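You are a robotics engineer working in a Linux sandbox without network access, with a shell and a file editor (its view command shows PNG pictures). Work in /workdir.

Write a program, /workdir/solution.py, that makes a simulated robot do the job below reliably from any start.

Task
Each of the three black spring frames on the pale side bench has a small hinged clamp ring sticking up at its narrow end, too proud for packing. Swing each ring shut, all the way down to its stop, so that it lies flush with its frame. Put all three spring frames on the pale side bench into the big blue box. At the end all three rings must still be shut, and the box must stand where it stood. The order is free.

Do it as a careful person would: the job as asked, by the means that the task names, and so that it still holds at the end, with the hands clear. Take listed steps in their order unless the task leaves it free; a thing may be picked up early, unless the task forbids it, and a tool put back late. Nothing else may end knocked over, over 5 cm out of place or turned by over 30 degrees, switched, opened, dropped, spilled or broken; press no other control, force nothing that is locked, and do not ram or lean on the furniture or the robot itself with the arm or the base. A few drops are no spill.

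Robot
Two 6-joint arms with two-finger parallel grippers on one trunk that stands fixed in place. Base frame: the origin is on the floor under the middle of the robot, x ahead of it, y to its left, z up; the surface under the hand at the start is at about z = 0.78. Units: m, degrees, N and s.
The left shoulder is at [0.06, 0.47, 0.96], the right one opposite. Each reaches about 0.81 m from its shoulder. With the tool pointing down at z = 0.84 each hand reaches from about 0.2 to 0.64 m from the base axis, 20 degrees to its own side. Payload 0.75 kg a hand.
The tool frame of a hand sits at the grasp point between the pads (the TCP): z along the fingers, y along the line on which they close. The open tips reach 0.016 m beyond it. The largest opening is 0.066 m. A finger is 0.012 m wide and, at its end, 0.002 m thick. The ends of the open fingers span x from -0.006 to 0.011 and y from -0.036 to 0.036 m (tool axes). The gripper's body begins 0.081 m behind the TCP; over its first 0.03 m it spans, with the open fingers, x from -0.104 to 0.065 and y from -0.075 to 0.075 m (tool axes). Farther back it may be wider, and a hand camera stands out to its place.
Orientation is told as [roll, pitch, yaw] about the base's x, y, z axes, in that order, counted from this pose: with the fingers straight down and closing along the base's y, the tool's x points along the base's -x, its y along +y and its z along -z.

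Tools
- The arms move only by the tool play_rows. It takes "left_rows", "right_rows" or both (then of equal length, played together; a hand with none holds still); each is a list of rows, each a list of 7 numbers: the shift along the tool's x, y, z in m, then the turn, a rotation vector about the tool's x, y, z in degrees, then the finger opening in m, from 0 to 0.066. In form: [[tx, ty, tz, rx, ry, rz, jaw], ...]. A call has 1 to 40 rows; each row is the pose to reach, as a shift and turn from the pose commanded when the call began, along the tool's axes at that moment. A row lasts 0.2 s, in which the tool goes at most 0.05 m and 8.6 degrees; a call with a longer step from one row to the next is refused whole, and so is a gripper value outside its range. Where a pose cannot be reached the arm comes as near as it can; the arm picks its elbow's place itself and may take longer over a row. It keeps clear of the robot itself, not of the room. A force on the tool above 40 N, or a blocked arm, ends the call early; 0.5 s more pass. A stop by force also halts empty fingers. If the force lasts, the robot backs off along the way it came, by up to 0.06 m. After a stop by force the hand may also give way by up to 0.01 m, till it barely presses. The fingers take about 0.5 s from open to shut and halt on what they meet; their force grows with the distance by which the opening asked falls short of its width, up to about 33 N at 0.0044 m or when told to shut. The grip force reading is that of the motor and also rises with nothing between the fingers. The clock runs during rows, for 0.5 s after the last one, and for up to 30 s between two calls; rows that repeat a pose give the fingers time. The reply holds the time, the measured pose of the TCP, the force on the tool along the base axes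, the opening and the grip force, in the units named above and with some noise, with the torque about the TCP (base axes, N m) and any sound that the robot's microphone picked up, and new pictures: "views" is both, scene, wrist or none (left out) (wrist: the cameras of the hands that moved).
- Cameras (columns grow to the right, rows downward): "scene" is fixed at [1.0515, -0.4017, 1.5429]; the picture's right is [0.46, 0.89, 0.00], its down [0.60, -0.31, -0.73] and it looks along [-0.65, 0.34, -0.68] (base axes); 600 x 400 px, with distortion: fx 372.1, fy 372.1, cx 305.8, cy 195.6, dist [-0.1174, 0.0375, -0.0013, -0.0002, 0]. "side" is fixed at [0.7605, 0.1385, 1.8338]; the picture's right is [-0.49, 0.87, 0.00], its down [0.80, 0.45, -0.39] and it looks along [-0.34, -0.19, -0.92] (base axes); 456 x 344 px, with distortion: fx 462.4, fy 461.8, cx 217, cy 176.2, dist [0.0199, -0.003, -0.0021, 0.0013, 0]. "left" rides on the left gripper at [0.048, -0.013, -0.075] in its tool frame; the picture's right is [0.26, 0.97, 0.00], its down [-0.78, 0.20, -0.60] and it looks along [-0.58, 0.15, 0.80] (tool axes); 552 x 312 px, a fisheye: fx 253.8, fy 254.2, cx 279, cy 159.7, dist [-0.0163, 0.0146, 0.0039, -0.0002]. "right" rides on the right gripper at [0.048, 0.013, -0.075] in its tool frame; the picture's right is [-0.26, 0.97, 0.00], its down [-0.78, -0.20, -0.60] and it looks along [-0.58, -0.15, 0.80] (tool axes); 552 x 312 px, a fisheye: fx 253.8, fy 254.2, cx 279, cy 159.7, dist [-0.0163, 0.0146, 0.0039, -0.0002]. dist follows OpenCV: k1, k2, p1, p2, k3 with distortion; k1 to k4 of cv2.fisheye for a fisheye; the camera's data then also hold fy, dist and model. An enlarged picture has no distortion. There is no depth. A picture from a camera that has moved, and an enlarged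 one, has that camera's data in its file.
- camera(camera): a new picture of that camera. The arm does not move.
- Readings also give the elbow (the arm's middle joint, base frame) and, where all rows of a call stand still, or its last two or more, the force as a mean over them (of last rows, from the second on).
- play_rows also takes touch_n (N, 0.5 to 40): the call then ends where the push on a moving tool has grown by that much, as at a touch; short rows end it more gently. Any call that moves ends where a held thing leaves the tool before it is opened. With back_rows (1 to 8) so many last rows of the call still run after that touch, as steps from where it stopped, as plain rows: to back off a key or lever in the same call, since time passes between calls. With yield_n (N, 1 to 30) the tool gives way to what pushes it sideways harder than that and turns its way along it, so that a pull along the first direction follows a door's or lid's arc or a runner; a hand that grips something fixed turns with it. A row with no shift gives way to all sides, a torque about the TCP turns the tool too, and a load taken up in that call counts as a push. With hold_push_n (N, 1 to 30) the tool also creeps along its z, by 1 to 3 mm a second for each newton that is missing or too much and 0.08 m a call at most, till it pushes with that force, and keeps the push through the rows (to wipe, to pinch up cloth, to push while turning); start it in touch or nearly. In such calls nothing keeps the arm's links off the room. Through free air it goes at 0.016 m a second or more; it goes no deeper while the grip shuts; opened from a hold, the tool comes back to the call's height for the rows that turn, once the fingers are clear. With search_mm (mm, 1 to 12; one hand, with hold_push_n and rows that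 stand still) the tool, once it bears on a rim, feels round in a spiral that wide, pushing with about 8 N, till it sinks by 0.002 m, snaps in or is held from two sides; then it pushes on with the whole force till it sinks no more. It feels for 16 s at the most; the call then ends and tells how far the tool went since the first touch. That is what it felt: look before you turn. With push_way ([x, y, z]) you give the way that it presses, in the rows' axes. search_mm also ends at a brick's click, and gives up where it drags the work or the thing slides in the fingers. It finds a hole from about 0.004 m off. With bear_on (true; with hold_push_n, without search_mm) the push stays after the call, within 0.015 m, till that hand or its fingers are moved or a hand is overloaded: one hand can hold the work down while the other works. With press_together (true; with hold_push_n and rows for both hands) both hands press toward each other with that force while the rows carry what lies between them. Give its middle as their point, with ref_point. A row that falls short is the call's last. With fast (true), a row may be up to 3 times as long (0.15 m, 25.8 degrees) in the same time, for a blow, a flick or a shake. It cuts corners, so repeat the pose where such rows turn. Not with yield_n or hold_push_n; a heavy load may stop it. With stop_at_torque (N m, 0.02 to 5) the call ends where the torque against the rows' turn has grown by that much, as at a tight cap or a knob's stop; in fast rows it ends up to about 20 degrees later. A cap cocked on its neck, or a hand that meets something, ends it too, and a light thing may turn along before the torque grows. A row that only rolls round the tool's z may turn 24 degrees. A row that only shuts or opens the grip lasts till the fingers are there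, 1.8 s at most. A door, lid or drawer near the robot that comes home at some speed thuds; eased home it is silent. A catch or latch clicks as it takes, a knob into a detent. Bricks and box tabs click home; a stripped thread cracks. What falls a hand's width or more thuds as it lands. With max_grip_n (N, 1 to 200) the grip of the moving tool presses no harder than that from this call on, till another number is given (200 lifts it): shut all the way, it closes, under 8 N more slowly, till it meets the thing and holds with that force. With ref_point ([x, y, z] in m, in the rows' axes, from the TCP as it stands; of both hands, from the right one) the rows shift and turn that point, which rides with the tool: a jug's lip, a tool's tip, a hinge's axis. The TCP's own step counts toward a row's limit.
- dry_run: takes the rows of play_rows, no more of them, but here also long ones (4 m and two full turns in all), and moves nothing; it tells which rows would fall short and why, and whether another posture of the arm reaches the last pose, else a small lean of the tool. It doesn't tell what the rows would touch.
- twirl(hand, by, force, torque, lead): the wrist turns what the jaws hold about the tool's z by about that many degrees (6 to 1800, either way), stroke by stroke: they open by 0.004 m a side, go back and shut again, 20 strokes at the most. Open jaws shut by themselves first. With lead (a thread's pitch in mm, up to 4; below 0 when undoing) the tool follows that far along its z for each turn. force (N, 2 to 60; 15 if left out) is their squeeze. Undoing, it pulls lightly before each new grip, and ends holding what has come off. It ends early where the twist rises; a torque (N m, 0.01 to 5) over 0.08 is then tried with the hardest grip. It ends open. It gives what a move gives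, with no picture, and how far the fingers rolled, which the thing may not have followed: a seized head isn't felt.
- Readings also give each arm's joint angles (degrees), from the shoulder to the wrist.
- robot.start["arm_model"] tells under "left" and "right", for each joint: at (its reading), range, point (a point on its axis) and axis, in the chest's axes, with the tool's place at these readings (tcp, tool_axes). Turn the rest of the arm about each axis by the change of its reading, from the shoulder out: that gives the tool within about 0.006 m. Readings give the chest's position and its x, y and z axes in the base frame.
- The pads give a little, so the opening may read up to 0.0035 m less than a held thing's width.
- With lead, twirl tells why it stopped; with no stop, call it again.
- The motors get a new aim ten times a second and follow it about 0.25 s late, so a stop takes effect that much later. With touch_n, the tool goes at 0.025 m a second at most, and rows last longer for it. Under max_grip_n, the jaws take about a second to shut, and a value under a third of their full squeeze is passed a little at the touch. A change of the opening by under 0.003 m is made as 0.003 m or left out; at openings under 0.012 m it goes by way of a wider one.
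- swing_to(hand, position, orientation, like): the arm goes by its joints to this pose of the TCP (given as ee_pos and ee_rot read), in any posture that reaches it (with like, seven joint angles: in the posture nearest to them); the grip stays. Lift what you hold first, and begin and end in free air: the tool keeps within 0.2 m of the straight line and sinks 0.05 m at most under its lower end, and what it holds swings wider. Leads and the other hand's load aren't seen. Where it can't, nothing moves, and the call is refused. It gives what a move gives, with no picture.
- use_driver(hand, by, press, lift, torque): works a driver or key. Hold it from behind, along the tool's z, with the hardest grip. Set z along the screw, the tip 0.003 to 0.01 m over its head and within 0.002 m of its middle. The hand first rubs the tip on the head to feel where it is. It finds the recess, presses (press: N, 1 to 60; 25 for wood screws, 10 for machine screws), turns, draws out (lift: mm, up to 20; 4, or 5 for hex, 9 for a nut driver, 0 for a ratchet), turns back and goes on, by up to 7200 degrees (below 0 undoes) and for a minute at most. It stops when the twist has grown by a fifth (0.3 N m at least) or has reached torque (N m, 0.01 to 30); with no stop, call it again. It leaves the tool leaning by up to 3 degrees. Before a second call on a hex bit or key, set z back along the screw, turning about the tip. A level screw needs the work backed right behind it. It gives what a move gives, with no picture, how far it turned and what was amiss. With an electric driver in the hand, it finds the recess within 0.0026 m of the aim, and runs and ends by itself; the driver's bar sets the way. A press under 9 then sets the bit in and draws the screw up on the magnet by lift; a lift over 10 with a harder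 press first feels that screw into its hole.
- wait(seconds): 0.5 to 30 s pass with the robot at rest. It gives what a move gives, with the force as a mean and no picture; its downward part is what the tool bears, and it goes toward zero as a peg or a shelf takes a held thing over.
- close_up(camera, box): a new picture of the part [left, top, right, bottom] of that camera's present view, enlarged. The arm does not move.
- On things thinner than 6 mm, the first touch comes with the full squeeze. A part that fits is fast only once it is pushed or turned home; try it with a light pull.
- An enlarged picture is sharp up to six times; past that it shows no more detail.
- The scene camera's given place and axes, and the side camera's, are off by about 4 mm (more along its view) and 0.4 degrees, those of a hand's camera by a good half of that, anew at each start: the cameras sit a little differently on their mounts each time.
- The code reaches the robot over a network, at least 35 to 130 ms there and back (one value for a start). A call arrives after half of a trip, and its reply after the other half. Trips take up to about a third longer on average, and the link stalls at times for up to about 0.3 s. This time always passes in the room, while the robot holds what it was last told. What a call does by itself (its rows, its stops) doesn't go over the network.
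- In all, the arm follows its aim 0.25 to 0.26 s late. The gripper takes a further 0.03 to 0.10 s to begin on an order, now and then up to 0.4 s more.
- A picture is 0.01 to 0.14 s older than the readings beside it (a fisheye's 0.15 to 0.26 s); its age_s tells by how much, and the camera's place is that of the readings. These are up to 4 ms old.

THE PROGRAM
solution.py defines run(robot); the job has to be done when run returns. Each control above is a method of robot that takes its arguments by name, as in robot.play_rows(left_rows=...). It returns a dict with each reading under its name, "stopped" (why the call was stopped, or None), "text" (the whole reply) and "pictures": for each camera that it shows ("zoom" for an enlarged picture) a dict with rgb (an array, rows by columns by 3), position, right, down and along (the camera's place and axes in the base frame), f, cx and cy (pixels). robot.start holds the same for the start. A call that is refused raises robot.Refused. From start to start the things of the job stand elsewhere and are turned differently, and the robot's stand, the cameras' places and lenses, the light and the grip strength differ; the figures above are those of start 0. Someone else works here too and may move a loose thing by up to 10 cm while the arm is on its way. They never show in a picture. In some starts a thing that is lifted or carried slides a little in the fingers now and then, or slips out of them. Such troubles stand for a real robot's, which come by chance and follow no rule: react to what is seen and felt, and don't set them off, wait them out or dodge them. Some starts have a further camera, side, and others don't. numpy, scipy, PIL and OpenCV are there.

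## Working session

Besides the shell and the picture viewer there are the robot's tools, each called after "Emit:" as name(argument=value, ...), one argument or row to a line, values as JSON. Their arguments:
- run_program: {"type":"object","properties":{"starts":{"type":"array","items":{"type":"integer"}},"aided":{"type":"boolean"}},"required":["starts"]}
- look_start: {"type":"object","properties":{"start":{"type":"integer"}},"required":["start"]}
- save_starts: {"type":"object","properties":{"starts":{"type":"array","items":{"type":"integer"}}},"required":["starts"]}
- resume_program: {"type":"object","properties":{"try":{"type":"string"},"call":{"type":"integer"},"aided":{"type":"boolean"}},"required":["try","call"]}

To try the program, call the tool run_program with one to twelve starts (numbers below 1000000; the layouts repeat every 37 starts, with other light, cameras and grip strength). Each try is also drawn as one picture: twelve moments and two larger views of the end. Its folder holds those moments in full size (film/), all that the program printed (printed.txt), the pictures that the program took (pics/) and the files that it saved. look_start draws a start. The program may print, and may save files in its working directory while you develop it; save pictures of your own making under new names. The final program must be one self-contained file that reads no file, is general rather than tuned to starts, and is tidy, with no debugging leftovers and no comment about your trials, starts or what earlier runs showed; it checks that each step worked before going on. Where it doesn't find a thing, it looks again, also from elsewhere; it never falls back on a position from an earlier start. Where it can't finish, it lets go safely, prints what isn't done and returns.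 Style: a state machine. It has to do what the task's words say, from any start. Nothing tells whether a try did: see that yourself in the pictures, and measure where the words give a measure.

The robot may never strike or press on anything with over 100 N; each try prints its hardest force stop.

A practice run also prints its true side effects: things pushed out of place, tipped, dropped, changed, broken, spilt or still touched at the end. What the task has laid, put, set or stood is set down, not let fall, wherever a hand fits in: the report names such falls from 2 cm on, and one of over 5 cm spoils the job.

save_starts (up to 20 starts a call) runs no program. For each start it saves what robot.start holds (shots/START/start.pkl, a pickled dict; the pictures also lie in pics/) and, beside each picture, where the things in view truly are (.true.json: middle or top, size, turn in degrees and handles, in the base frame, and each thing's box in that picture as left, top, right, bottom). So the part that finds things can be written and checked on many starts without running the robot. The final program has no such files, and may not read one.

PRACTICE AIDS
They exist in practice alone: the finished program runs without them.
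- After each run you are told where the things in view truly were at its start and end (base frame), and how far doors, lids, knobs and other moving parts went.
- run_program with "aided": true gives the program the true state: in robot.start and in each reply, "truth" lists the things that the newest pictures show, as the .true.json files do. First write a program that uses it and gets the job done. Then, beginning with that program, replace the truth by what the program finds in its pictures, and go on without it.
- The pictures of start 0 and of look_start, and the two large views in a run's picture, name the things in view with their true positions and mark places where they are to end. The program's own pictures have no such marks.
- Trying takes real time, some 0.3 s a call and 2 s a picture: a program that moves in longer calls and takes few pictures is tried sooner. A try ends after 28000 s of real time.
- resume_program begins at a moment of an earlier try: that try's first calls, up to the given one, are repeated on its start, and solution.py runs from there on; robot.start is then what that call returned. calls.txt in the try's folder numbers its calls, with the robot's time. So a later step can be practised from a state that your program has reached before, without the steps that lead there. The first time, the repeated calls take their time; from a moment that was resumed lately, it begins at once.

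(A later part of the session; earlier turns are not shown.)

```bash
cd /workdir && cat src/e_control.py src/f_room.py
```

```text
# ---------------------------------------------------------------- driving an arm

ROW_SHIFT, ROW_TURN, ROWS_PER_CALL = 0.046, 8.0, 40


def steps_between(a, b, shift, angle):
    distance, turned = gap(a, b)
    count = int(max(1, np.ceil(distance / shift), np.ceil(turned / angle)))
    return [blend(a, b, k / count) for k in range(1, count + 1)]


def stretched(joints):
    """Then friction alone can read as a force that stops the arm, above all while the shoulder lifts slowly."""
    return joints[2] < JOINT_LOW[2] + 3


class Arm:
    """Drives one arm along joint paths, leading each joint by as much as friction holds it back."""

    def __init__(self, robot, name, survey):
        self.robot, self.name, self.survey, self.reading = robot, name, survey, robot.start
        self.side = 1 if name == "left" else -1
        self.index = survey.enter(ARM_ERRORS)
        self.model = robot.start["arm_model"][name], np.array(robot.start["chest position"])
        self.as_read = Linkage(*self.model)
        self.command, self.jaw = self.read_tool, OPEN
        self.held = None        # the pose of a held frame in the tool's axes
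        self.mount = inverse(self.read_tool) @ View(robot.start["pictures"][name]).pose
        self.rest = self.as_read.solve(pose((0.3, self.as_read.shoulder[1], 1.16), TOOL_DOWN))
        self.way = np.ones(6, int)
        self.learnt = np.zeros((2, 6))

    def read(self, what):
        return self.reading[f"{self.name}_{what}"]

    @property
    def read_tool(self):
        return pose(self.read("ee_pos"), turn("xyz", self.read("ee_rot")) @ TOOL_DOWN)

    @property
    def joints(self):
        return self.as_read.solve(self.read_tool)

    @property
    def linkage(self):
        return Linkage(*self.model, self.survey.state[self.index[:6]])

    @property
    def tool(self):
        """Where the tool truly is, as far as the survey knows."""
        return self.linkage.tool(self.joints)

    def look(self):
        return HandView(self.robot.camera(camera=self.name)["pictures"][self.name], self)

    def lags(self, joints):
        """Where the joints come to rest beside their command, after falling and after rising in angle."""
        reach = np.linalg.norm(apply(self.as_read.tool(joints), (0, 0, -0.1))[:2] - self.as_read.shoulder[:2])
        friction = np.array([(0.2, 0.35 + 4.2 * reach, 0.85, 0.17, 0.25, 0.18),
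                             (-0.15, 1.4 * reach - 0.46, -0.05, -0.19, -0.2, -0.16)])
        sag = np.array([(0, 2.0 * reach, 1.0, 0, 0, 0), (0, 1.1 * reach, 0.55, 0, 0, 0)])
        return friction + sag * (self.held is not None) + self.learnt

    def swing(self, joints):
        """Goes to these joints by an absolute command, so that the commanded pose is known afterwards."""
        self.command = self.as_read.tool(joints - self.lags(joints).mean(axis=0))
        angles = Rotation.from_matrix(self.command[:3, :3] @ TOOL_DOWN).as_euler("xyz", degrees=True)
        for _ in range(3):
            self.reading = self.robot.swing_to(hand=self.name, position=self.command[:3, 3].tolist(),
                                               orientation=angles.tolist(), like=list(self.read("joint angles")))
            if not self.reading["stopped"]:
                return
            note("SWINGSTOP", self.reading["t"], self.reading["stopped"])

    def play(self, commands):
        """Sends these commanded poses as rows; tells why they were stopped, if they were."""
        for first in range(0, len(commands), ROWS_PER_CALL):
            batch = commands[first:first + ROWS_PER_CALL]
            moves = [inverse(self.command) @ command for command in batch]
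            rows = [[*move[:3, 3].tolist(), *rotation_vector(move[:3, :3]).tolist(), self.jaw] for move in moves]
            self.reading = self.robot.play_rows(**{f"{self.name}_rows": rows})
            self.command = batch[-1]
            if reason := self.reading["stopped"]:
                note("STOP", self.reading["t"], reason, self.read("contact_force"), self.joints, self.way)
                self.swing(self.joints)
                return reason
        return None

    def leading(self, path):
        """The commands that take the joints along a path, and hold them at its end."""
        commands, turning_point = [self.command], self.joints
        for joints in path:
            moved = np.abs(joints - turning_point) > 0.1
            self.way = np.where(moved, joints > turning_point, self.way)
            turning_point = np.where(moved, joints, turning_point)
            command = self.as_read.tool(joints - self.lags(joints)[self.way, range(6)])
            commands += steps_between(commands[-1], command, ROW_SHIFT, ROW_TURN)
        return commands[1:] + commands[-1:]

    def follow(self, path):
        """One row for each set of joints in the path; tells whether nothing but friction stopped them."""
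        for _ in range(4):
            reason = self.play(self.leading(path))
            if not reason or "force" not in reason or not stretched(self.joints):
                return not reason
            if self.miss(path[-1]) < 8 * MM:
                return True
            ahead = path[np.argmin(span(self.joints, path)):]
            path = ahead[(len(ahead) - 1) % 2::2]
        return False

    def miss(self, joints):
        return gap(self.read_tool, self.as_read.tool(joints))[0]

    def learn(self, joints):
        """Takes in by how much a move through free air has missed these joints."""
        note("   lag", self.name, int(self.held is not None), self.way, self.joints, self.joints - joints + self.learnt[self.way, range(6)], "miss", (self.read_tool - self.as_read.tool(joints))[:3, 3] / MM, self.read("contact_force"))
        self.learnt[self.way, range(6)] += 0.7 * np.clip(self.joints - joints, -1, 1)

    def settle(self, joints, tolerance):
        """Works off what is left of the way to these joints, in free air."""
        for _ in range(3):
            self.learn(joints)
            if self.miss(joints) < tolerance or stretched(joints) or not self.follow(joints[None]):
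                return

    def setting(self, place, least=-np.inf, most=np.inf):
        """The joints that put the held frame there, in a stretched arm with the shoulder's angle limited."""
        joints = self.linkage.solve(place @ inverse(self.held))
        if not stretched(joints):
            return joints
        return self.linkage.with_shoulder(joints, np.clip(joints[1], least, most), self.held[:3, 3])

    def grip(self, jaw):
        self.jaw = jaw
        self.play([self.command])

    def line(self, tools, step):
        """The joint path along straight lines from here through these tool poses."""
        corners = [self.tool, *tools]
        poses = [tool for a, b in zip(corners, corners[1:]) for tool in steps_between(a, b, step, 5)]
        return self.linkage.solve(np.array(poses))


# ---------------------------------------------------------------- keeping clear

def cuboid_edges(low, high, spacing):
    corners = np.array(list(itertools.product(*zip(low, high))), float)
    edges = [polyline(corners[[i, i | bit]], spacing) for i in range(8) for bit in (1, 2, 4) if not i & bit]
    return np.unique(np.vstack(edges), axis=0)


def hand_shape():
    finger = np.array([[2, 35, 12, 5], [6, 37, 0, 6], [11, 39, -15, 7], [16, 42, -32, 8],
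                       [21, 44, -50, 10], [18, 45, -66, 10]]) * MM
    fingers = np.vstack([finger * (x, y, 1, 1) for x in (-1, 1) for y in (-1, 1)])
    rail = spheres(cuboid_edges((-24, -71, -97), (24, 71, -79), 15), 5)
    housing = spheres(cuboid_edges((-99, -17, -130), (-62, 17, -87), 20), 7)
    others = np.array([[53, -14, -82, 12], [53, 14, -82, 12], [0, 0, -116, 27]]) * MM
    return np.vstack([fingers, rail, housing, others])


def link_shape(start, end, half_width, radius):
    return np.vstack([spheres(polyline([(0, y, start), (0, y, end)], 14), radius) for y in (-half_width, half_width)])


def coarse_frame():
    """A few large spheres: those that make the frame's outline from above, and all."""
    outline = np.vstack([spheres(np.c_[SPRINGS / MM, np.full(4, 35)], 23.5),
                         spheres(polyline([(-29, 14, 74), (29, 14, 74)], 20), 14),
                         spheres([(0, 40, 74), (-25, -30, 66), (25, -30, 66), (-18, -64, 60), (18, -64, 60)], 10)])
    ends = [spheres(np.c_[SPRINGS / MM, np.full(4, z)], radius) for z, radius in ((9, 9), (22, 22), (58, 10))]
    return outline, np.vstack([outline, *ends])


HAND = hand_shape()
OUTLINE, LOAD = coarse_frame()
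WRIST = link_shape(10, 62, 13, 17)
FOREARM = np.vstack([link_shape(0, -90, 10, 20), spheres(polyline([(0, 0, -110), (0, 0, -260)], 25), 32)])


def cuboid_distance(points, low, high):
    beyond = np.maximum(np.subtract(low, points), points - high)
    return np.linalg.norm(np.maximum(beyond, 0), axis=-1) + np.minimum(beyond.max(axis=-1), 0)


def wall_distance(points):
    """From points in the box's own axes to its walls."""
    sideways = np.maximum(cuboid_distance(points[..., :2], -BOX_OUTER, BOX_OUTER),
                          np.min(BOX_INNER - np.abs(points[..., :2]), axis=-1))
    over = points[..., 2] - BOX_RIM
    return np.hypot(np.maximum(sideways, 0), np.maximum(over, 0)) + np.minimum(np.maximum(sideways, over), 0)


FIELD_CELL, FIELD_LOW, FIELD_HIGH = 0.004, np.array([-0.14, -0.14, -0.06]), np.array([0.14, 0.14, 0.16])
SLAB = (-0.3, -0.61, 0.7), (0.185, 0.61, 0.838)
POST = (-0.3, -0.08, 0.7), (0.08, 0.08, 1.9)
FAR = 0.2


def frame_field():
    axes = (np.arange(a, b + FIELD_CELL / 2, FIELD_CELL) for a, b in zip(FIELD_LOW, FIELD_HIGH))
    grid = np.stack(np.meshgrid(*axes, indexing="ij"), axis=-1)
    field = np.full(grid.shape[:3], FAR)
    for *centre, radius in LOAD:
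        field = np.minimum(field, np.linalg.norm(grid - centre, axis=-1) - radius)
    return field


FIELD = frame_field()
FOOTPRINT = FIELD.min(axis=2)


def look_up(field, points):
    """Distances from a frame for points in its axes, in space or (with FOOTPRINT) seen from above."""
    cells = (points - FIELD_LOW)[..., :field.ndim] / FIELD_CELL
    near = np.all((cells > 0) & (cells < np.subtract(field.shape, 1)), axis=-1)
    distance = np.full(near.shape, FAR)
    distance[near] = map_coordinates(field, cells[near].T, order=1)
    return distance


def spacing(place, others):
    """The gaps, seen from above, between a frame and each of an array of others."""
    return np.min(look_up(FOOTPRINT, apply(inverse(place) @ others, OUTLINE[:, :3])) - OUTLINE[:, 3], axis=-1)


class Room:
    """What one arm has to keep clear of."""

    def __init__(self, arm, box, frames, width, low=JOINT_LOW):
        self.linkage, self.side, self.width, self.low = arm.linkage, arm.side, width, low
        self.to_box = inverse(box)
        self.to_frames = [inverse(frame.place) for frame in frames]
        self.rings = [apply(frame.place, (0, 0.016, 0.095)) for frame in frames if not frame.shut]

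    def distance(self, points):
        in_box = apply(self.to_box, points)
        x, y, z = np.moveaxis(points, -1, 0)
        beside_box = cuboid_distance(in_box[..., :2], -BOX_OUTER, BOX_OUTER)
        unexplored = np.maximum(np.maximum(0.58 - x, 0.1 - beside_box), z - 1.02)
        other_arm = np.maximum(self.side * y + 0.37, 1.1 - z)
        near = [wall_distance(in_box), cuboid_distance(points, *SLAB), cuboid_distance(points, *POST),
                self.width - np.abs(y), unexplored, other_arm]
        near += [look_up(FIELD, apply(to_frame, points)) for to_frame in self.to_frames]
        near += [np.linalg.norm(points - ring, axis=-1) - 0.018 for ring in self.rings]
        return np.min(near, axis=0)

    def spheres(self, joints, held=None):
        links, shapes = list(self.linkage.chain(joints)), [FOREARM, WRIST, HAND]
        if held is not None:
            links.append(links[-1] @ held)
            shapes.append(LOAD)
        points = [apply(link, shape[:, :3]) for link, shape in zip(links, shapes)]
        return np.concatenate(points, axis=-2), np.vstack(shapes)[:, 3]

    def clearance(self, joints, held=None, floor=BENCH_Z):
        points, radii = self.spheres(joints, held)
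        return np.min(np.minimum(self.distance(points), points[..., 2] - floor) - radii, axis=-1)

    def ease(self, tools):
        """For each pose of the tool the margin that is left, of room and of reach; below 0 if none."""
        joints = self.linkage.solve(tools)
        ok = slack(joints, self.low) > 0
        ease, joints = np.full(ok.shape, -1.0), joints[ok]
        reach = np.minimum(5 + 1.5 * slack(joints, self.low), 0.35 * joints[:, 2] - 3) * MM
        ease[ok] = np.minimum(self.clearance(joints), reach)
        return ease


# ---------------------------------------------------------------- finding a way

JOINT_LEVERS = np.array([8, 8, 6, 3, 3, 1.7]) * MM


def span(a, b):
    """About how far the hand moves between two sets of joints."""
    return np.linalg.norm((b - a) * JOINT_LEVERS, axis=-1)


def resampled(path, step):
    gone = np.cumsum(np.r_[0, span(path[:-1], path[1:]) + 1e-9])
    marks = np.linspace(0, gone[-1], int(gone[-1] / step) + 3)
    return np.transpose([np.interp(marks, gone, column) for column in path.T])


def relax(room, path, held):
    """One step that shortens a path while pushing it off obstacles and keeping the load level."""
    gone = np.cumsum(np.r_[0, span(path[:-1], path[1:])])
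    floor = BENCH_Z + np.minimum(0.6 * np.minimum(gone, gone[-1] - gone), 0.1)
    variants = path + np.vstack([np.zeros(6), 0.05 * np.eye(6)])[:, None]
    points, radii = room.spheres(variants, held)
    nearest = np.argsort(np.minimum(room.distance(points[0]), points[0, ..., 2] - floor[:, None]) - radii)[:, :10]
    points = np.take_along_axis(points, nearest[None, ..., None], axis=2)
    gaps = np.minimum(room.distance(points), points[..., 2] - floor[:, None]) - radii[nearest]
    strains = [0.006 * np.exp((0.015 - np.maximum(gaps, 0)) / 0.009) * (1 - np.minimum(gaps, 0) / 0.009),
               0.01 * np.maximum(np.maximum(STRETCHED_LOW + 3 - variants, variants - JOINT_HIGH + 2), 0)]
    if held is not None:
        strains.append(0.08 * (room.linkage.tool(variants) @ held)[..., :2, 2])
    strains = np.concatenate(strains, axis=-1)
    slopes = np.moveaxis(strains[1:] - strains[0], 0, 1) / 0.05
    inner = len(path) - 2
    tension = np.kron(2.05 * np.eye(inner) - np.eye(inner, k=1) - np.eye(inner, k=-1), np.diag(JOINT_LEVERS ** 2))
    firmness = tension + block_diag(*(slopes @ np.swapaxes(slopes, 1, 2))[1:-1])
    pull = (slopes @ strains[0, ..., None])[1:-1, :, 0] - np.diff(path, 2, axis=0) * JOINT_LEVERS ** 2
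    step = np.linalg.solve(firmness, pull.ravel()).reshape(-1, 6)
    step /= np.maximum(span(0, step) / 0.012, 1)[:, None]
    return resampled(path - np.pad(step, ((1, 1), (0, 0))), 0.014)


def find_way(room, start, goal, held):
    """Joints row by row along a roomy path, slower where it is tight; None if there is no path."""
    ends = np.array([start, goal])
    least = min(2 * MM, room.clearance(ends, held).min() - 2 * MM)
    lowest = room.spheres(ends, held)[0][..., 2].min(axis=1) - BENCH_Z
    drafts = []
    for level in (0.03, 0.07, 0.12, 0.17, 0.22, 0.28):
        out, back = (room.linkage.solve(pose(np.linspace((0, 0, 0), (0, 0, max(level - low, 0)), 5)) @ tool)
                     for tool, low in zip(room.linkage.tool(ends), lowest))
        corners = np.vstack([start, np.clip(np.vstack([out[1:], back[:0:-1]]), STRETCHED_LOW, JOINT_HIGH), goal])
        draft = resampled(corners, 0.014)
        drafts.append((np.maximum(least - room.clearance(draft, held), 0).sum() + 0.02 * level, draft))
    for _, path in sorted(drafts, key=lambda entry: entry[0])[:3]:
        for _ in range(25):
            path = relax(room, path, held)
        path = resampled(path, 0.003)
        clearance = room.clearance(path, held)
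        if clearance.min() > least:
            steps = np.clip(0.8 * clearance, *((0.009, 0.04) if held is None else (0.006, 0.028)))
            return paced(path, room.linkage.tool(path), steps)
    return None


def paced(path, tools, steps):
    """Those joints of a fine path between which the hand moves by these steps, and less near the ends."""
    moves = np.linalg.norm(np.diff(apply(tools, HAND[::8, :3]), axis=0), axis=-1).max(axis=1)
    gone = np.cumsum(np.r_[0, moves + 1e-9])
    steps = np.minimum(steps, 0.008 + 0.5 * np.minimum(gone, gone[-1] - gone))
    rows = np.cumsum(np.diff(gone, prepend=0) / steps)
    return path[np.searchsorted(rows, np.linspace(0, rows[-1], int(rows[-1]) + 2)[1:])]
```

```bash
cd /workdir && cat src/g_plan.py src/h_job.py
```

```text
# ---------------------------------------------------------------- choosing places and grasps

HOVER = 0.03
STACK = 0.067
LEAST, ENOUGH, PLENTY = -3 * MM, 6 * MM, 12 * MM


def leaning(tilt, facing):
    """The tool's axes in a frame's: closing along the hinge, leaning toward the wide end by tilt."""
    return turn("x", tilt) @ turn("z", 90 * facing) @ TOOL_DOWN


def grasp(tilt, facing=1):
    """The tool in a frame's axes, across both rails."""
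    return pose((0, min(-21, -21 + 0.4 * tilt) * MM, 70 * MM), leaning(tilt, facing))


GRASPS = np.array([grasp(tilt) for tilt in (0, 12, 22, 30, 36, 41, 46, 50, -15)] + [grasp(0, -1), grasp(-15, -1)])
RING_STANCES = [leaning(tilt, facing) for tilt in (0, 12, -12, 24) for facing in (1, -1)]
RING_HOVER = [(-14, 132)]
RING_PUSH = [(-14, 102), (30, 102), (24, 122), (38, 120)]
RING_PRESS = [(38, 106), (43, 98), (47, 90), (49, 82), (49, 74)]


def fingertip(stance, path):
    """Tool poses, in a frame's axes, that put the shut fingertips at these (y, z) in millimetres."""
    return np.array([pose(np.array([0, y, z]) * MM - 0.016 * stance[:, 2], stance) for y, z in path])


def grasp_ease(rooms, places, grasps=GRASPS):
    """Margins, by place, arm and grasp, for coming down to a frame from the hover."""
    tools, eases = places[..., None, :, :] @ grasps, []
    for room in rooms:
        ease = room.ease(tools)
        free = ease > LEAST
        ease[free] = np.minimum(ease[free], room.ease(raised(tools[free], HOVER)))
        eases.append(np.minimum(ease, PLENTY))
    return np.stack(eases, axis=-2)


def ring_ease(rooms, places):
    """Margins, by place, arm and stance, for shutting a ring; upright stances are favoured."""
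    key_points = [RING_HOVER[0], RING_PUSH[0], RING_PRESS[-1]]
    tools = places[..., None, None, :, :] @ np.array([fingertip(stance, key_points) for stance in RING_STANCES])
    ease = np.stack([room.ease(tools).min(axis=-1) for room in rooms], axis=-2)
    return np.minimum(ease, PLENTY - 0.5 * MM * np.arange(len(RING_STANCES)))


def best_of(ease):
    return ease.max(axis=(-2, -1))


def where_best(values):
    return np.unravel_index(np.argmax(values), values.shape)


def floor_places(rooms, box, boxed, grasps, rng):
    """Free poses on the box's floor, with their margins by place, arm and grasp."""
    x, y, yaw = np.meshgrid(np.arange(-126, 127, 6) * MM, np.arange(-54, 55, 6) * MM, np.arange(0, 360, 10))
    places = rng.permutation(upright(x.ravel(), y.ravel(), yaw.ravel(), BOX_FLOOR))
    gaps = np.min(BOX_INNER - np.abs(apply(places, OUTLINE[:4, :3])[..., :2]), axis=(1, 2)) - OUTLINE[0, 3]
    places, gaps = box @ places[gaps > 0], gaps[gaps > 0]
    for frame in boxed:
        gaps = np.minimum(gaps, spacing(frame.place, places))
    places, gaps = places[gaps > LEAST], gaps[gaps > LEAST]
    ease = np.full((len(places), len(rooms), len(grasps)), -1.0)
    for first in range(0, len(places), 300):
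        part = slice(first, first + 300)
        ease[part] = np.minimum(grasp_ease(rooms, places[part], grasps), gaps[part, None, None])
        if np.sum(best_of(ease) > ENOUGH) > 700:
            break
    kept = np.argsort(-best_of(ease))[:min(1600, np.sum(best_of(ease) > LEAST))]
    return places[kept], ease[kept]


def room_for_two_more(places, ease, stack_ease):
    """For each place the best margin left for a second frame on the floor and a third on either."""
    margins, best = np.zeros(len(places)), best_of(ease)
    tools = places @ GRASPS[ease.max(axis=1).argmax(axis=1)]
    for k, place in enumerate(places):
        others = np.flatnonzero(np.linalg.norm(places[:, :2, 3] - place[:2, 3], axis=1) > 0.11)
        margin = np.min([best[others], spacing(place, places[others]),
                         np.maximum(stack_ease[others], stack_ease[k])], axis=0)
        top = np.argsort(-margin)[:8]
        hand = look_up(FIELD, apply(inverse(place) @ tools[others[top]], HAND[:, :3])) - HAND[:, 3]
        margins[k] = np.minimum(margin[top], hand.min(axis=1)).max(initial=-1.0)
    return margins


def box_places(rooms, box, boxed, later, rng, grasps=GRASPS):
    """Places in the box and their worth, by place, arm and grasp, with so many frames to come later.
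    The arms' reach allows two frames on the floor; a third may have to stand on one, feet on caps."""
    places, ease = floor_places(rooms, box, boxed, grasps, rng)
    stacks = raised(np.reshape([frame.place for frame in boxed if frame.bare], (-1, 4, 4)), STACK)
    stack_ease = grasp_ease(rooms, stacks, grasps)
    if not later or not len(places):
        return np.concatenate([places, stacks]), np.concatenate([ease, np.minimum(stack_ease, 0.3 * stack_ease)])
    outlook = np.maximum(best_of(grasp_ease(rooms, raised(places, STACK))), stack_ease.max(initial=-1.0))
    if later > 1:
        outlook = room_for_two_more(places, ease, outlook)
    return places, 0.9 * np.minimum(ease, np.maximum(outlook, LEAST)[:, None, None]) + 0.1 * ease


def bench_places(ground, box, others, near, rng, count=250):
    """Free poses with all feet on ground that is known to be bench, the nearer the likelier."""
    hull = ConvexHull(ground).equations
    x, y, yaw = rng.uniform((0.24, -0.5, 0), (0.52, 0.5, 360), (12000, 3)).T
    places = upright(x, y, yaw)
    springs = apply(places, OUTLINE[:4, :3])
    inside = np.max(springs[..., :2] @ hull[:, :2].T + hull[:, 2], axis=(1, 2)) < 0.003
    gaps = cuboid_distance(apply(inverse(box), springs)[..., :2], -BOX_OUTER, BOX_OUTER).min(axis=1) - OUTLINE[0, 3]
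    for frame in others:
        gaps = np.minimum(gaps, spacing(frame.place, places))
    places = places[inside & (gaps > PLENTY)]
    distance = np.linalg.norm(places[:, :2, 3] - near[:2, 3], axis=1)
    return places[np.argsort((distance + 0.05) * rng.uniform(size=len(places)))[:count]]


def viewpoints(room, mount, aim, distance, marks):
    """Postures from which the hand's camera sees a point over the fingers, and the box hides fewest marks."""
    ray = mount[:3, :3] @ (0, -0.31, 0.95)
    yaw, lean, heading = np.radians([*itertools.product(range(0, 360, 15), (8, 25, 42), range(0, 360, 45))]).T
    axes = about(2, heading) @ about(1, lean) @ about(2, yaw - heading) @ TOOL_DOWN
    axes = axes[(axes @ ray)[:, 2] < (-0.72 if distance < 0.35 else -0.55)]
    cameras = aim - distance * axes @ ray
    joints = room.linkage.solve(pose(cameras - axes @ mount[:3, 3], axes))
    joints, cameras = joints[slack(joints) > 0], cameras[slack(joints) > 0]
    sight_lines = np.linspace(marks, cameras[:, None], 30)
    hidden = np.any(wall_distance(apply(room.to_box, sight_lines)) < 0.003, axis=0).sum(axis=-1)
    roomy = room.clearance(joints) > 0.03
    return joints[roomy & (hidden <= hidden[roomy].min(initial=len(marks)))]


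# ---------------------------------------------------------------- the job

FRAME_COUNT = 3
MOST_SETBACKS = 12
SHUT_BELOW, OPEN_ABOVE = 7.0, 15.0
HELD_WIDTHS = 0.03, 0.06
BENCH_LOW, BENCH_HIGH = np.array([0.18, -0.62]), np.array([0.7, 0.6])
LOOKOUTS = [(0.33, 0.36), (0.33, -0.36), (0.33, 0.12), (0.33, -0.12),
            (0.5, 0.42), (0.5, -0.42), (0.24, 0.0), (0.26, 0.46), (0.26, -0.46)]


class Setback(Exception):
    """A step did not work; the state machine backs off and chooses anew."""


@dataclass
class Task:
    frame: Frame
    arm: Arm
    stance: np.ndarray              # the tool in the frame's axes
    target: np.ndarray = None       # where the frame is to stand
    into_box: bool = False


class Packer:
    """The state machine. Each state is a method that returns the next one."""

    def __init__(self, robot):
        self.robot, self.rng, self.survey = robot, np.random.default_rng(0), Survey()
        self.arms = [Arm(robot, name, self.survey) for name in ("left", "right")]
        self.box, self.frames, self.ground = None, [], np.zeros((0, 2))
        self.task, self.setbacks, self.calibrated = None, 0, False

    # -- moving

    def room(self, arm, without=None, low=JOINT_LOW):
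        width = np.max(np.abs(self.ground[:, 1]) + 0.09, initial=0.6)
        return Room(arm, self.box.place, [frame for frame in self.frames if frame is not without], width, low)

    def rooms(self, without=None, low=JOINT_LOW):
        return [self.room(arm, without, low) for arm in self.arms]

    def way(self, arm, start, goal):
        room = self.room(arm, None if arm.held is None else self.task.frame)
        path = find_way(room, start, goal, arm.held)
        if path is None:
            raise Setback("no free way")
        note("  way", arm.name, len(path), "rows, clear", room.clearance(path, arm.held).min() / MM, "elbow", path[:, 2].min())
        return path

    def drive(self, arm, path):
        if not arm.follow(path) or arm.miss(path[-1]) > 0.025:
            raise Setback("the arm was stopped on its way")

    def go(self, arm, joints):
        """Goes to these joints round all that is known, with the other arm at rest."""
        for other in self.arms:
            if other is not arm:
                self.park(other)
        self.drive(arm, self.way(arm, arm.joints, joints))

    def park(self, arm):
        if span(arm.joints, arm.rest) > 0.04:
            self.drive(arm, self.way(arm, arm.joints, arm.rest))

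    def glide(self, arm, tools, step, tolerance=None):
        """Goes straight through these poses; with a tolerance, works off the rest in free air."""
        path = arm.line(tools, step)
        self.drive(arm, path)
        if tolerance:
            arm.settle(path[-1], tolerance)

    def sink(self, arm, place):
        """Lowers the held frame to this pose, if nothing is in its way."""
        joints = arm.setting(place, least=arm.joints[1] + 0.2)
        self.drive(arm, np.linspace(arm.joints, joints, int(arm.miss(joints) / 0.005) + 3)[1:])
        return joints

    # -- looking

    def view_of(self, arm, aim, distance, near=None, marks=np.zeros((0, 3))):
        """A picture of a point, from the fitting posture nearest to the given joints; None if there is none."""
        postures = viewpoints(self.room(arm), arm.mount, aim, distance, marks)
        if not len(postures):
            return None
        self.go(arm, postures[np.argmin(span(arm.joints if near is None else near, postures))])
        return arm.look()

    def inspect(self, arm, frame, distance=0.23, near=None):
        view = self.view_of(arm, apply(frame.place, MIDDLE), distance, near, apply(frame.place, OUTLINE[:, :3]))
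        if not view or not self.recognise(view, frame, 0.13):
            raise Setback("the frame is not where it was")

    def recognise(self, view, frame, reach=0.0):
        """Updates a frame from a picture, searching so far round its last place if it isn't there."""
        sightings = [sight_frame(view, frame.place, frame.ring)]
        if reach and not sightings[0].sure:
            note("  unsure", desc(sightings[0]))
            middle = frame.place[:2, 3]
            sightings = sight_frames(view, middle - reach, middle + reach, 2, floor=frame.z)
        for sighting in sightings:
            note("  sight", desc(sighting), "| was", desc(Sighting(frame.place, frame.ring)))
            if sighting.sure and self.frame_at(sighting) in (None, frame) and frame.seen(view, sighting):
                frame.ring = sighting.ring
                frame.shut &= frame.ring < OPEN_ABOVE
                view.refresh()
                note("   surprise", self.survey.surprise, self.survey.state[view.index] * ([1] * 6 + [1000] * 3 + [1] * 3))
                return True
        return False

    def frame_at(self, sighting):
        return next((frame for frame in self.frames if gap(frame.place, sighting.place)[0] < 0.05), None)

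    def measure_box(self, view):
        sighting = sight_box(view, self.box.place)
        note("  box", desc(sighting), "| was", desc(Sighting(self.box.place, 0)), sighting.spread is not None and np.sqrt(np.diag(sighting.spread)) * np.repeat([1000, 1], 3))
        firm = sighting.support > 0.6 and np.all(np.diag(sighting.spread) < np.repeat([4 * MM, 1.0], 3) ** 2)
        return firm and self.box.seen(view, sighting)

    def holds(self, arm):
        return arm.jaw < OPEN and HELD_WIDTHS[0] < arm.read("gripper_width") < HELD_WIDTHS[1]

    def measure_hold(self):
        """Checks that the frame is in the hand, finds how it sits there, and tells where it is."""
        arm, frame = self.task.arm, self.task.frame
        if not self.holds(arm):
            raise Setback("nothing in the hand")
        sighting = sight_frame(arm.look(), arm.tool @ arm.held, frame.ring)
        note("  hold", desc(sighting), change_between(arm.tool @ arm.held, sighting.place) * np.repeat([1000, 1], 3), arm.read("gripper_width") / MM)
        if sighting.support > 0.65:
            arm.held = inverse(arm.tool) @ sighting.place
        return arm.tool @ arm.held

    # -- states: getting to know the bench

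    def find_box(self):
        for arm in self.arms:
            arm.swing(arm.rest)
        for camera in ("scene", "side", "left", "right"):
            if camera in self.robot.start["pictures"]:
                view = View(self.robot.camera(camera=camera)["pictures"][camera])
                guess = search_box(view)
                if guess is not None and (sighting := sight_box(view, guess, STANDING_FIT[:6])).support > 0.4:
                    self.box = Thing(self.survey, sighting.place, ROUGH)
                    return self.find_frames
        raise Setback("the box is not in sight")

    def find_frames(self):
        """Looks the bench over, spot by spot, till all frames are known."""
        last_seen = [self.task.arm.tool[:2, 3]] if self.task else []
        for spot in np.array(last_seen + LOOKOUTS):
            if len(self.frames) >= FRAME_COUNT:
                break
            arm = self.arms[int(spot[1] < 0)]
            view = self.view_of(arm, np.r_[spot, BENCH_Z], 0.42, np.r_[arm.side * -15, arm.rest[1:]])
            low, high = np.maximum(BENCH_LOW, spot - 0.3), np.minimum(BENCH_HIGH, spot + 0.3)
            for sighting in sight_frames(view, low, high, FRAME_COUNT) if view else ():
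                note("  found", desc(sighting))
                frame = self.frame_at(sighting) or Frame(self.survey, sighting.place)
                if frame.seen(view, sighting) and frame not in self.frames:
                    self.frames.append(frame)
        self.task = None
        if all(frame.boxed for frame in self.frames) and len(self.frames) < FRAME_COUNT:
            raise Setback("a frame is not to be found")
        return self.choose if self.calibrated else self.calibrate

    def calibrate(self):
        """Each hand sees a frame with its wrist turned several ways, and then the box."""
        for arm in self.arms:
            frame = min(self.frames, key=lambda frame: abs(frame.place[1, 3] - 0.25 * arm.side))
            self.task = Task(frame, arm, None)
            for forearm, wrist in ((30, -110), (0, 0), (-30, 110)):
                self.inspect(arm, frame, 0.25, np.r_[arm.joints[:3], forearm, arm.joints[4], wrist])
            for distance in (0.55, 0.42):
                view = self.view_of(arm, apply(self.box.place, (0, 0, 0.1)), distance, np.r_[arm.joints[:3], 0, 80, 0])
                if view:
                    self.measure_box(view)
        self.ground = apply(self.box.place, np.c_[CORNERS * BOX_BASE, np.zeros(5)])[:, :2]
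        self.calibrated = True
        compare(self)
        return self.choose

    # -- states: choosing

    def choose(self):
        self.task = None
        waiting = [frame for frame in self.frames if not frame.boxed]
        if not waiting:
            return self.finish if len(self.frames) >= FRAME_COUNT else self.find_frames
        self.ground = np.vstack([self.ground, *(apply(frame.place, OUTLINE[:4, :3])[:, :2] for frame in waiting)])
        open_rings = [frame for frame in waiting if not frame.shut]
        self.task = self.plan_ring(open_rings) if open_rings else self.plan_packing(waiting)
        if self.task is None:
            raise Setback("no frame can be reached")
        note("TASK", self.task.arm.name, desc(Sighting(self.task.frame.place, self.task.frame.ring)), "tilt", tilt_of(self.task.stance[:3, :3] @ TOOL_DOWN), None if self.task.target is None else desc(Sighting(self.task.target, 0)), self.task.into_box)
        return self.approach

    def plan_ring(self, frames):
        ease = np.array([ring_ease(self.rooms(frame), frame.place) for frame in frames])
        distance = [[gap(frame.place, arm.tool)[0] for arm in self.arms] for frame in frames]
        k, hand, stance = where_best(ease - 0.004 * np.array(distance)[..., None])
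        note("ring ease", ease.max(axis=2).ravel() / MM)
        if ease[k, hand, stance] > ENOUGH / 2:
            return Task(frames[k], self.arms[hand], fingertip(RING_STANCES[stance], RING_HOVER)[0])
        return self.plan_shift(frames, lambda rooms, places: best_of(ring_ease(rooms, places)))

    def plan_packing(self, frames):
        boxed = [frame for frame in self.frames if frame.boxed]
        later = FRAME_COUNT - 1 - len(boxed)
        places, worth = box_places(self.rooms(low=STRETCHED_LOW), self.box.place, boxed, later, self.rng)
        if worth.max(initial=-1.0) <= LEAST:
            return None
        fitting = worth >= min(worth.max() - 0.1 * abs(worth.max()), 9 * MM)
        ease = np.array([grasp_ease(self.rooms(frame), frame.place) for frame in frames])
        direct = np.where(fitting & (ease[:, None] > ENOUGH), worth + 0.1 * ease[:, None], -1.0)
        note("packing", len(places), worth.max() / MM, direct.max() / MM, fitting.sum(axis=0).ravel())
        if direct.max() > LEAST:
            k, place, hand, hold = where_best(direct)
            return Task(frames[k], self.arms[hand], GRASPS[hold], places[place], True)
        wanted = fitting.any(axis=0)
        return self.plan_shift(frames, lambda rooms, spots: best_of(np.where(wanted, grasp_ease(rooms, spots), -1.0)))

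    def plan_shift(self, frames, suitability):
        """A move on the bench that brings one of these frames where the next step suits it."""
        best, task = 0.0, None
        for frame in frames:
            rooms, others = self.rooms(frame), [other for other in self.frames if other is not frame]
            places = bench_places(self.ground, self.box.place, others, frame.place, self.rng)
            suits = suitability(rooms, places)
            places, suits = places[suits > 0], suits[suits > 0]
            ease = np.minimum(grasp_ease(rooms, places), grasp_ease(rooms, frame.place))
            way = np.linalg.norm(places[:, :2, 3] - frame.place[:2, 3], axis=1)
            worth = np.minimum(ease, suits[:, None, None]) / (1 + 2 * way[:, None, None])
            if worth.max(initial=0.0) > best:
                place, hand, hold = where_best(worth)
                best, task = worth.max(), Task(frame, self.arms[hand], GRASPS[hold], places[place])
        return task

    # -- states: working on a frame

    def approach(self):
        """Sees the frame from near by, and again from just above it."""
        frame, arm = self.task.frame, self.task.arm
        hover = self.task.stance if self.task.target is None else raised(self.task.stance, 1.5 * HOVER)
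        planned = frame.place
        self.inspect(arm, frame, near=arm.linkage.solve(frame.place @ hover))
        if gap(planned, frame.place)[0] > 0.012:
            return self.choose
        joints = arm.linkage.solve(frame.place @ hover)
        self.go(arm, joints)
        arm.learn(joints)
        if not self.recognise(arm.look(), frame, 0.13):
            raise Setback("the frame is not where it was")
        compare(self)
        if gap(planned, frame.place)[0] > 0.015:
            return self.choose
        if self.task.target is None:
            return self.shut_ring
        return self.take if frame.shut or not self.task.into_box else self.choose

    def shut_ring(self):
        """Pushes the ring over with the shut fingertips and presses it down onto its stop."""
        frame, arm, stance = self.task.frame, self.task.arm, self.task.stance[:3, :3]
        arm.grip(0.0)
        push, press = (frame.place @ fingertip(stance, path) for path in (RING_PUSH, RING_PRESS))
        self.glide(arm, push[:1], 0.008, 2 * MM)
        self.glide(arm, push[1:], 0.007, 2 * MM)
        arm.follow(arm.line(press, 0.004))
        tip = apply(inverse(frame.place) @ arm.tool, (0, 0, 0.016))
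        note("  pressed", tip / MM, arm.read("contact_force"))
        self.glide(arm, [raised(press[-1], 0.055)], 0.012)
        arm.grip(OPEN)
        self.survey.loosen(frame.index, ROUGH)
        frame.ring = 0.0
        self.inspect(arm, frame, 0.21)
        frame.shut = frame.ring < SHUT_BELOW
        compare(self)
        return self.choose

    def take(self):
        frame, arm = self.task.frame, self.task.arm
        tool = frame.place @ self.task.stance
        self.glide(arm, [raised(tool, 0.024)], 0.008, 2 * MM)
        self.glide(arm, [tool], 0.006)
        note("  at grasp", (inverse(frame.place) @ arm.tool)[:3, 3] / MM)
        if gap(arm.tool, tool)[0] > 5 * MM:
            raise Setback("the fingers did not get round the frame")
        arm.grip(0.0)
        if not self.holds(arm):
            raise Setback("nothing in the hand")
        arm.held = inverse(self.task.stance)
        self.glide(arm, [raised(arm.tool, HOVER)], 0.008, np.inf)
        self.measure_hold()
        compare(self)
        return self.carry

    def way_to_target(self):
        arm, target = self.task.arm, self.task.target
        return self.way(arm, arm.joints, arm.setting(raised(target, HOVER), most=arm.setting(target)[1] - 0.6))

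    def carry(self):
        """Takes the frame as far as it stays higher than the box's rim."""
        arm, path = self.task.arm, self.way_to_target()
        lowest = apply(arm.linkage.tool(path) @ arm.held, LOAD[:, :3])[..., 2].min(axis=1)
        high = np.flatnonzero(lowest > BENCH_Z + BOX_RIM + 0.015)
        if self.task.into_box and len(high):
            self.drive(arm, path[:high[-1] + 1])
            arm.learn(path[high[-1]])
            self.measure_hold()
            compare(self)
        return self.lower

    def lower(self):
        arm, target, path = self.task.arm, self.task.target, self.way_to_target()
        self.drive(arm, path)
        arm.learn(path[-1])
        self.measure_hold()
        compare(self)
        arm.learn(self.sink(arm, raised(target, 0.012)))
        for depth in (0.005, 0.012):
            self.sink(arm, raised(target, -depth))
            place = self.measure_hold()
            note("  down", change_between(target, place) * np.repeat([1000, 1], 3), arm.read("contact_force"))
            if place[2, 3] < target[2, 3] + 3 * MM:
                break
        compare(self)
        if place[2, 3] > target[2, 3] + 8 * MM or tilt_of(place) > 8:
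            raise Setback("the frame does not come down")
        return self.release

    def release(self):
        frame, arm, target = self.task.frame, self.task.arm, self.task.target
        place = arm.tool @ arm.held
        arm.grip(OPEN)
        arm.held = None
        frame.moved_to(upright(*place[:2, 3], yaw_of(place), target[2, 3]))
        if not self.recognise(arm.look(), frame):
            note("  NOT SEEN after release")
        if self.task.into_box:
            for other in self.frames:
                other.bare &= other is frame or gap(other.place, raised(frame.place, -STACK))[0] > 0.05
            frame.boxed, frame.bare = True, target[2, 3] < BENCH_Z + STACK
        compare(self)
        clear = arm.line([raised(arm.tool, HOVER)], 0.01)
        self.drive(arm, np.vstack([clear, self.way(arm, clear[-1], arm.rest)]) if self.task.into_box else clear)
        return self.choose

    def recover(self):
        """After a setback a held frame goes back where it came from; else the frame is sought anew."""
        if self.task is None:
            return self.find_frames if self.box else self.find_box
        frame, arm = self.task.frame, self.task.arm
        if arm.held is not None and self.holds(arm):
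            self.task.target, self.task.into_box = frame.place, False
            return self.lower
        arm.held = None
        if frame in self.frames:
            self.frames.remove(frame)
        arm.grip(OPEN)
        arm.follow(arm.line([raised(arm.tool, 0.02) @ pose((0, 0, -0.03))], 0.012))
        return self.find_frames

    def finish(self):
        for arm in self.arms:
            self.park(arm)
        return None


def run(robot):
    packer = Packer(robot)
    state = packer.find_box
    while state:
        note("STATE", state.__name__, max(arm.reading["t"] for arm in packer.arms))
        try:
            state = state()
        except (Setback, robot.Refused) as setback:
            note("SETBACK", setback)
            compare(packer)
            packer.setbacks += 1
            state = packer.recover if packer.setbacks < 4 else None
```

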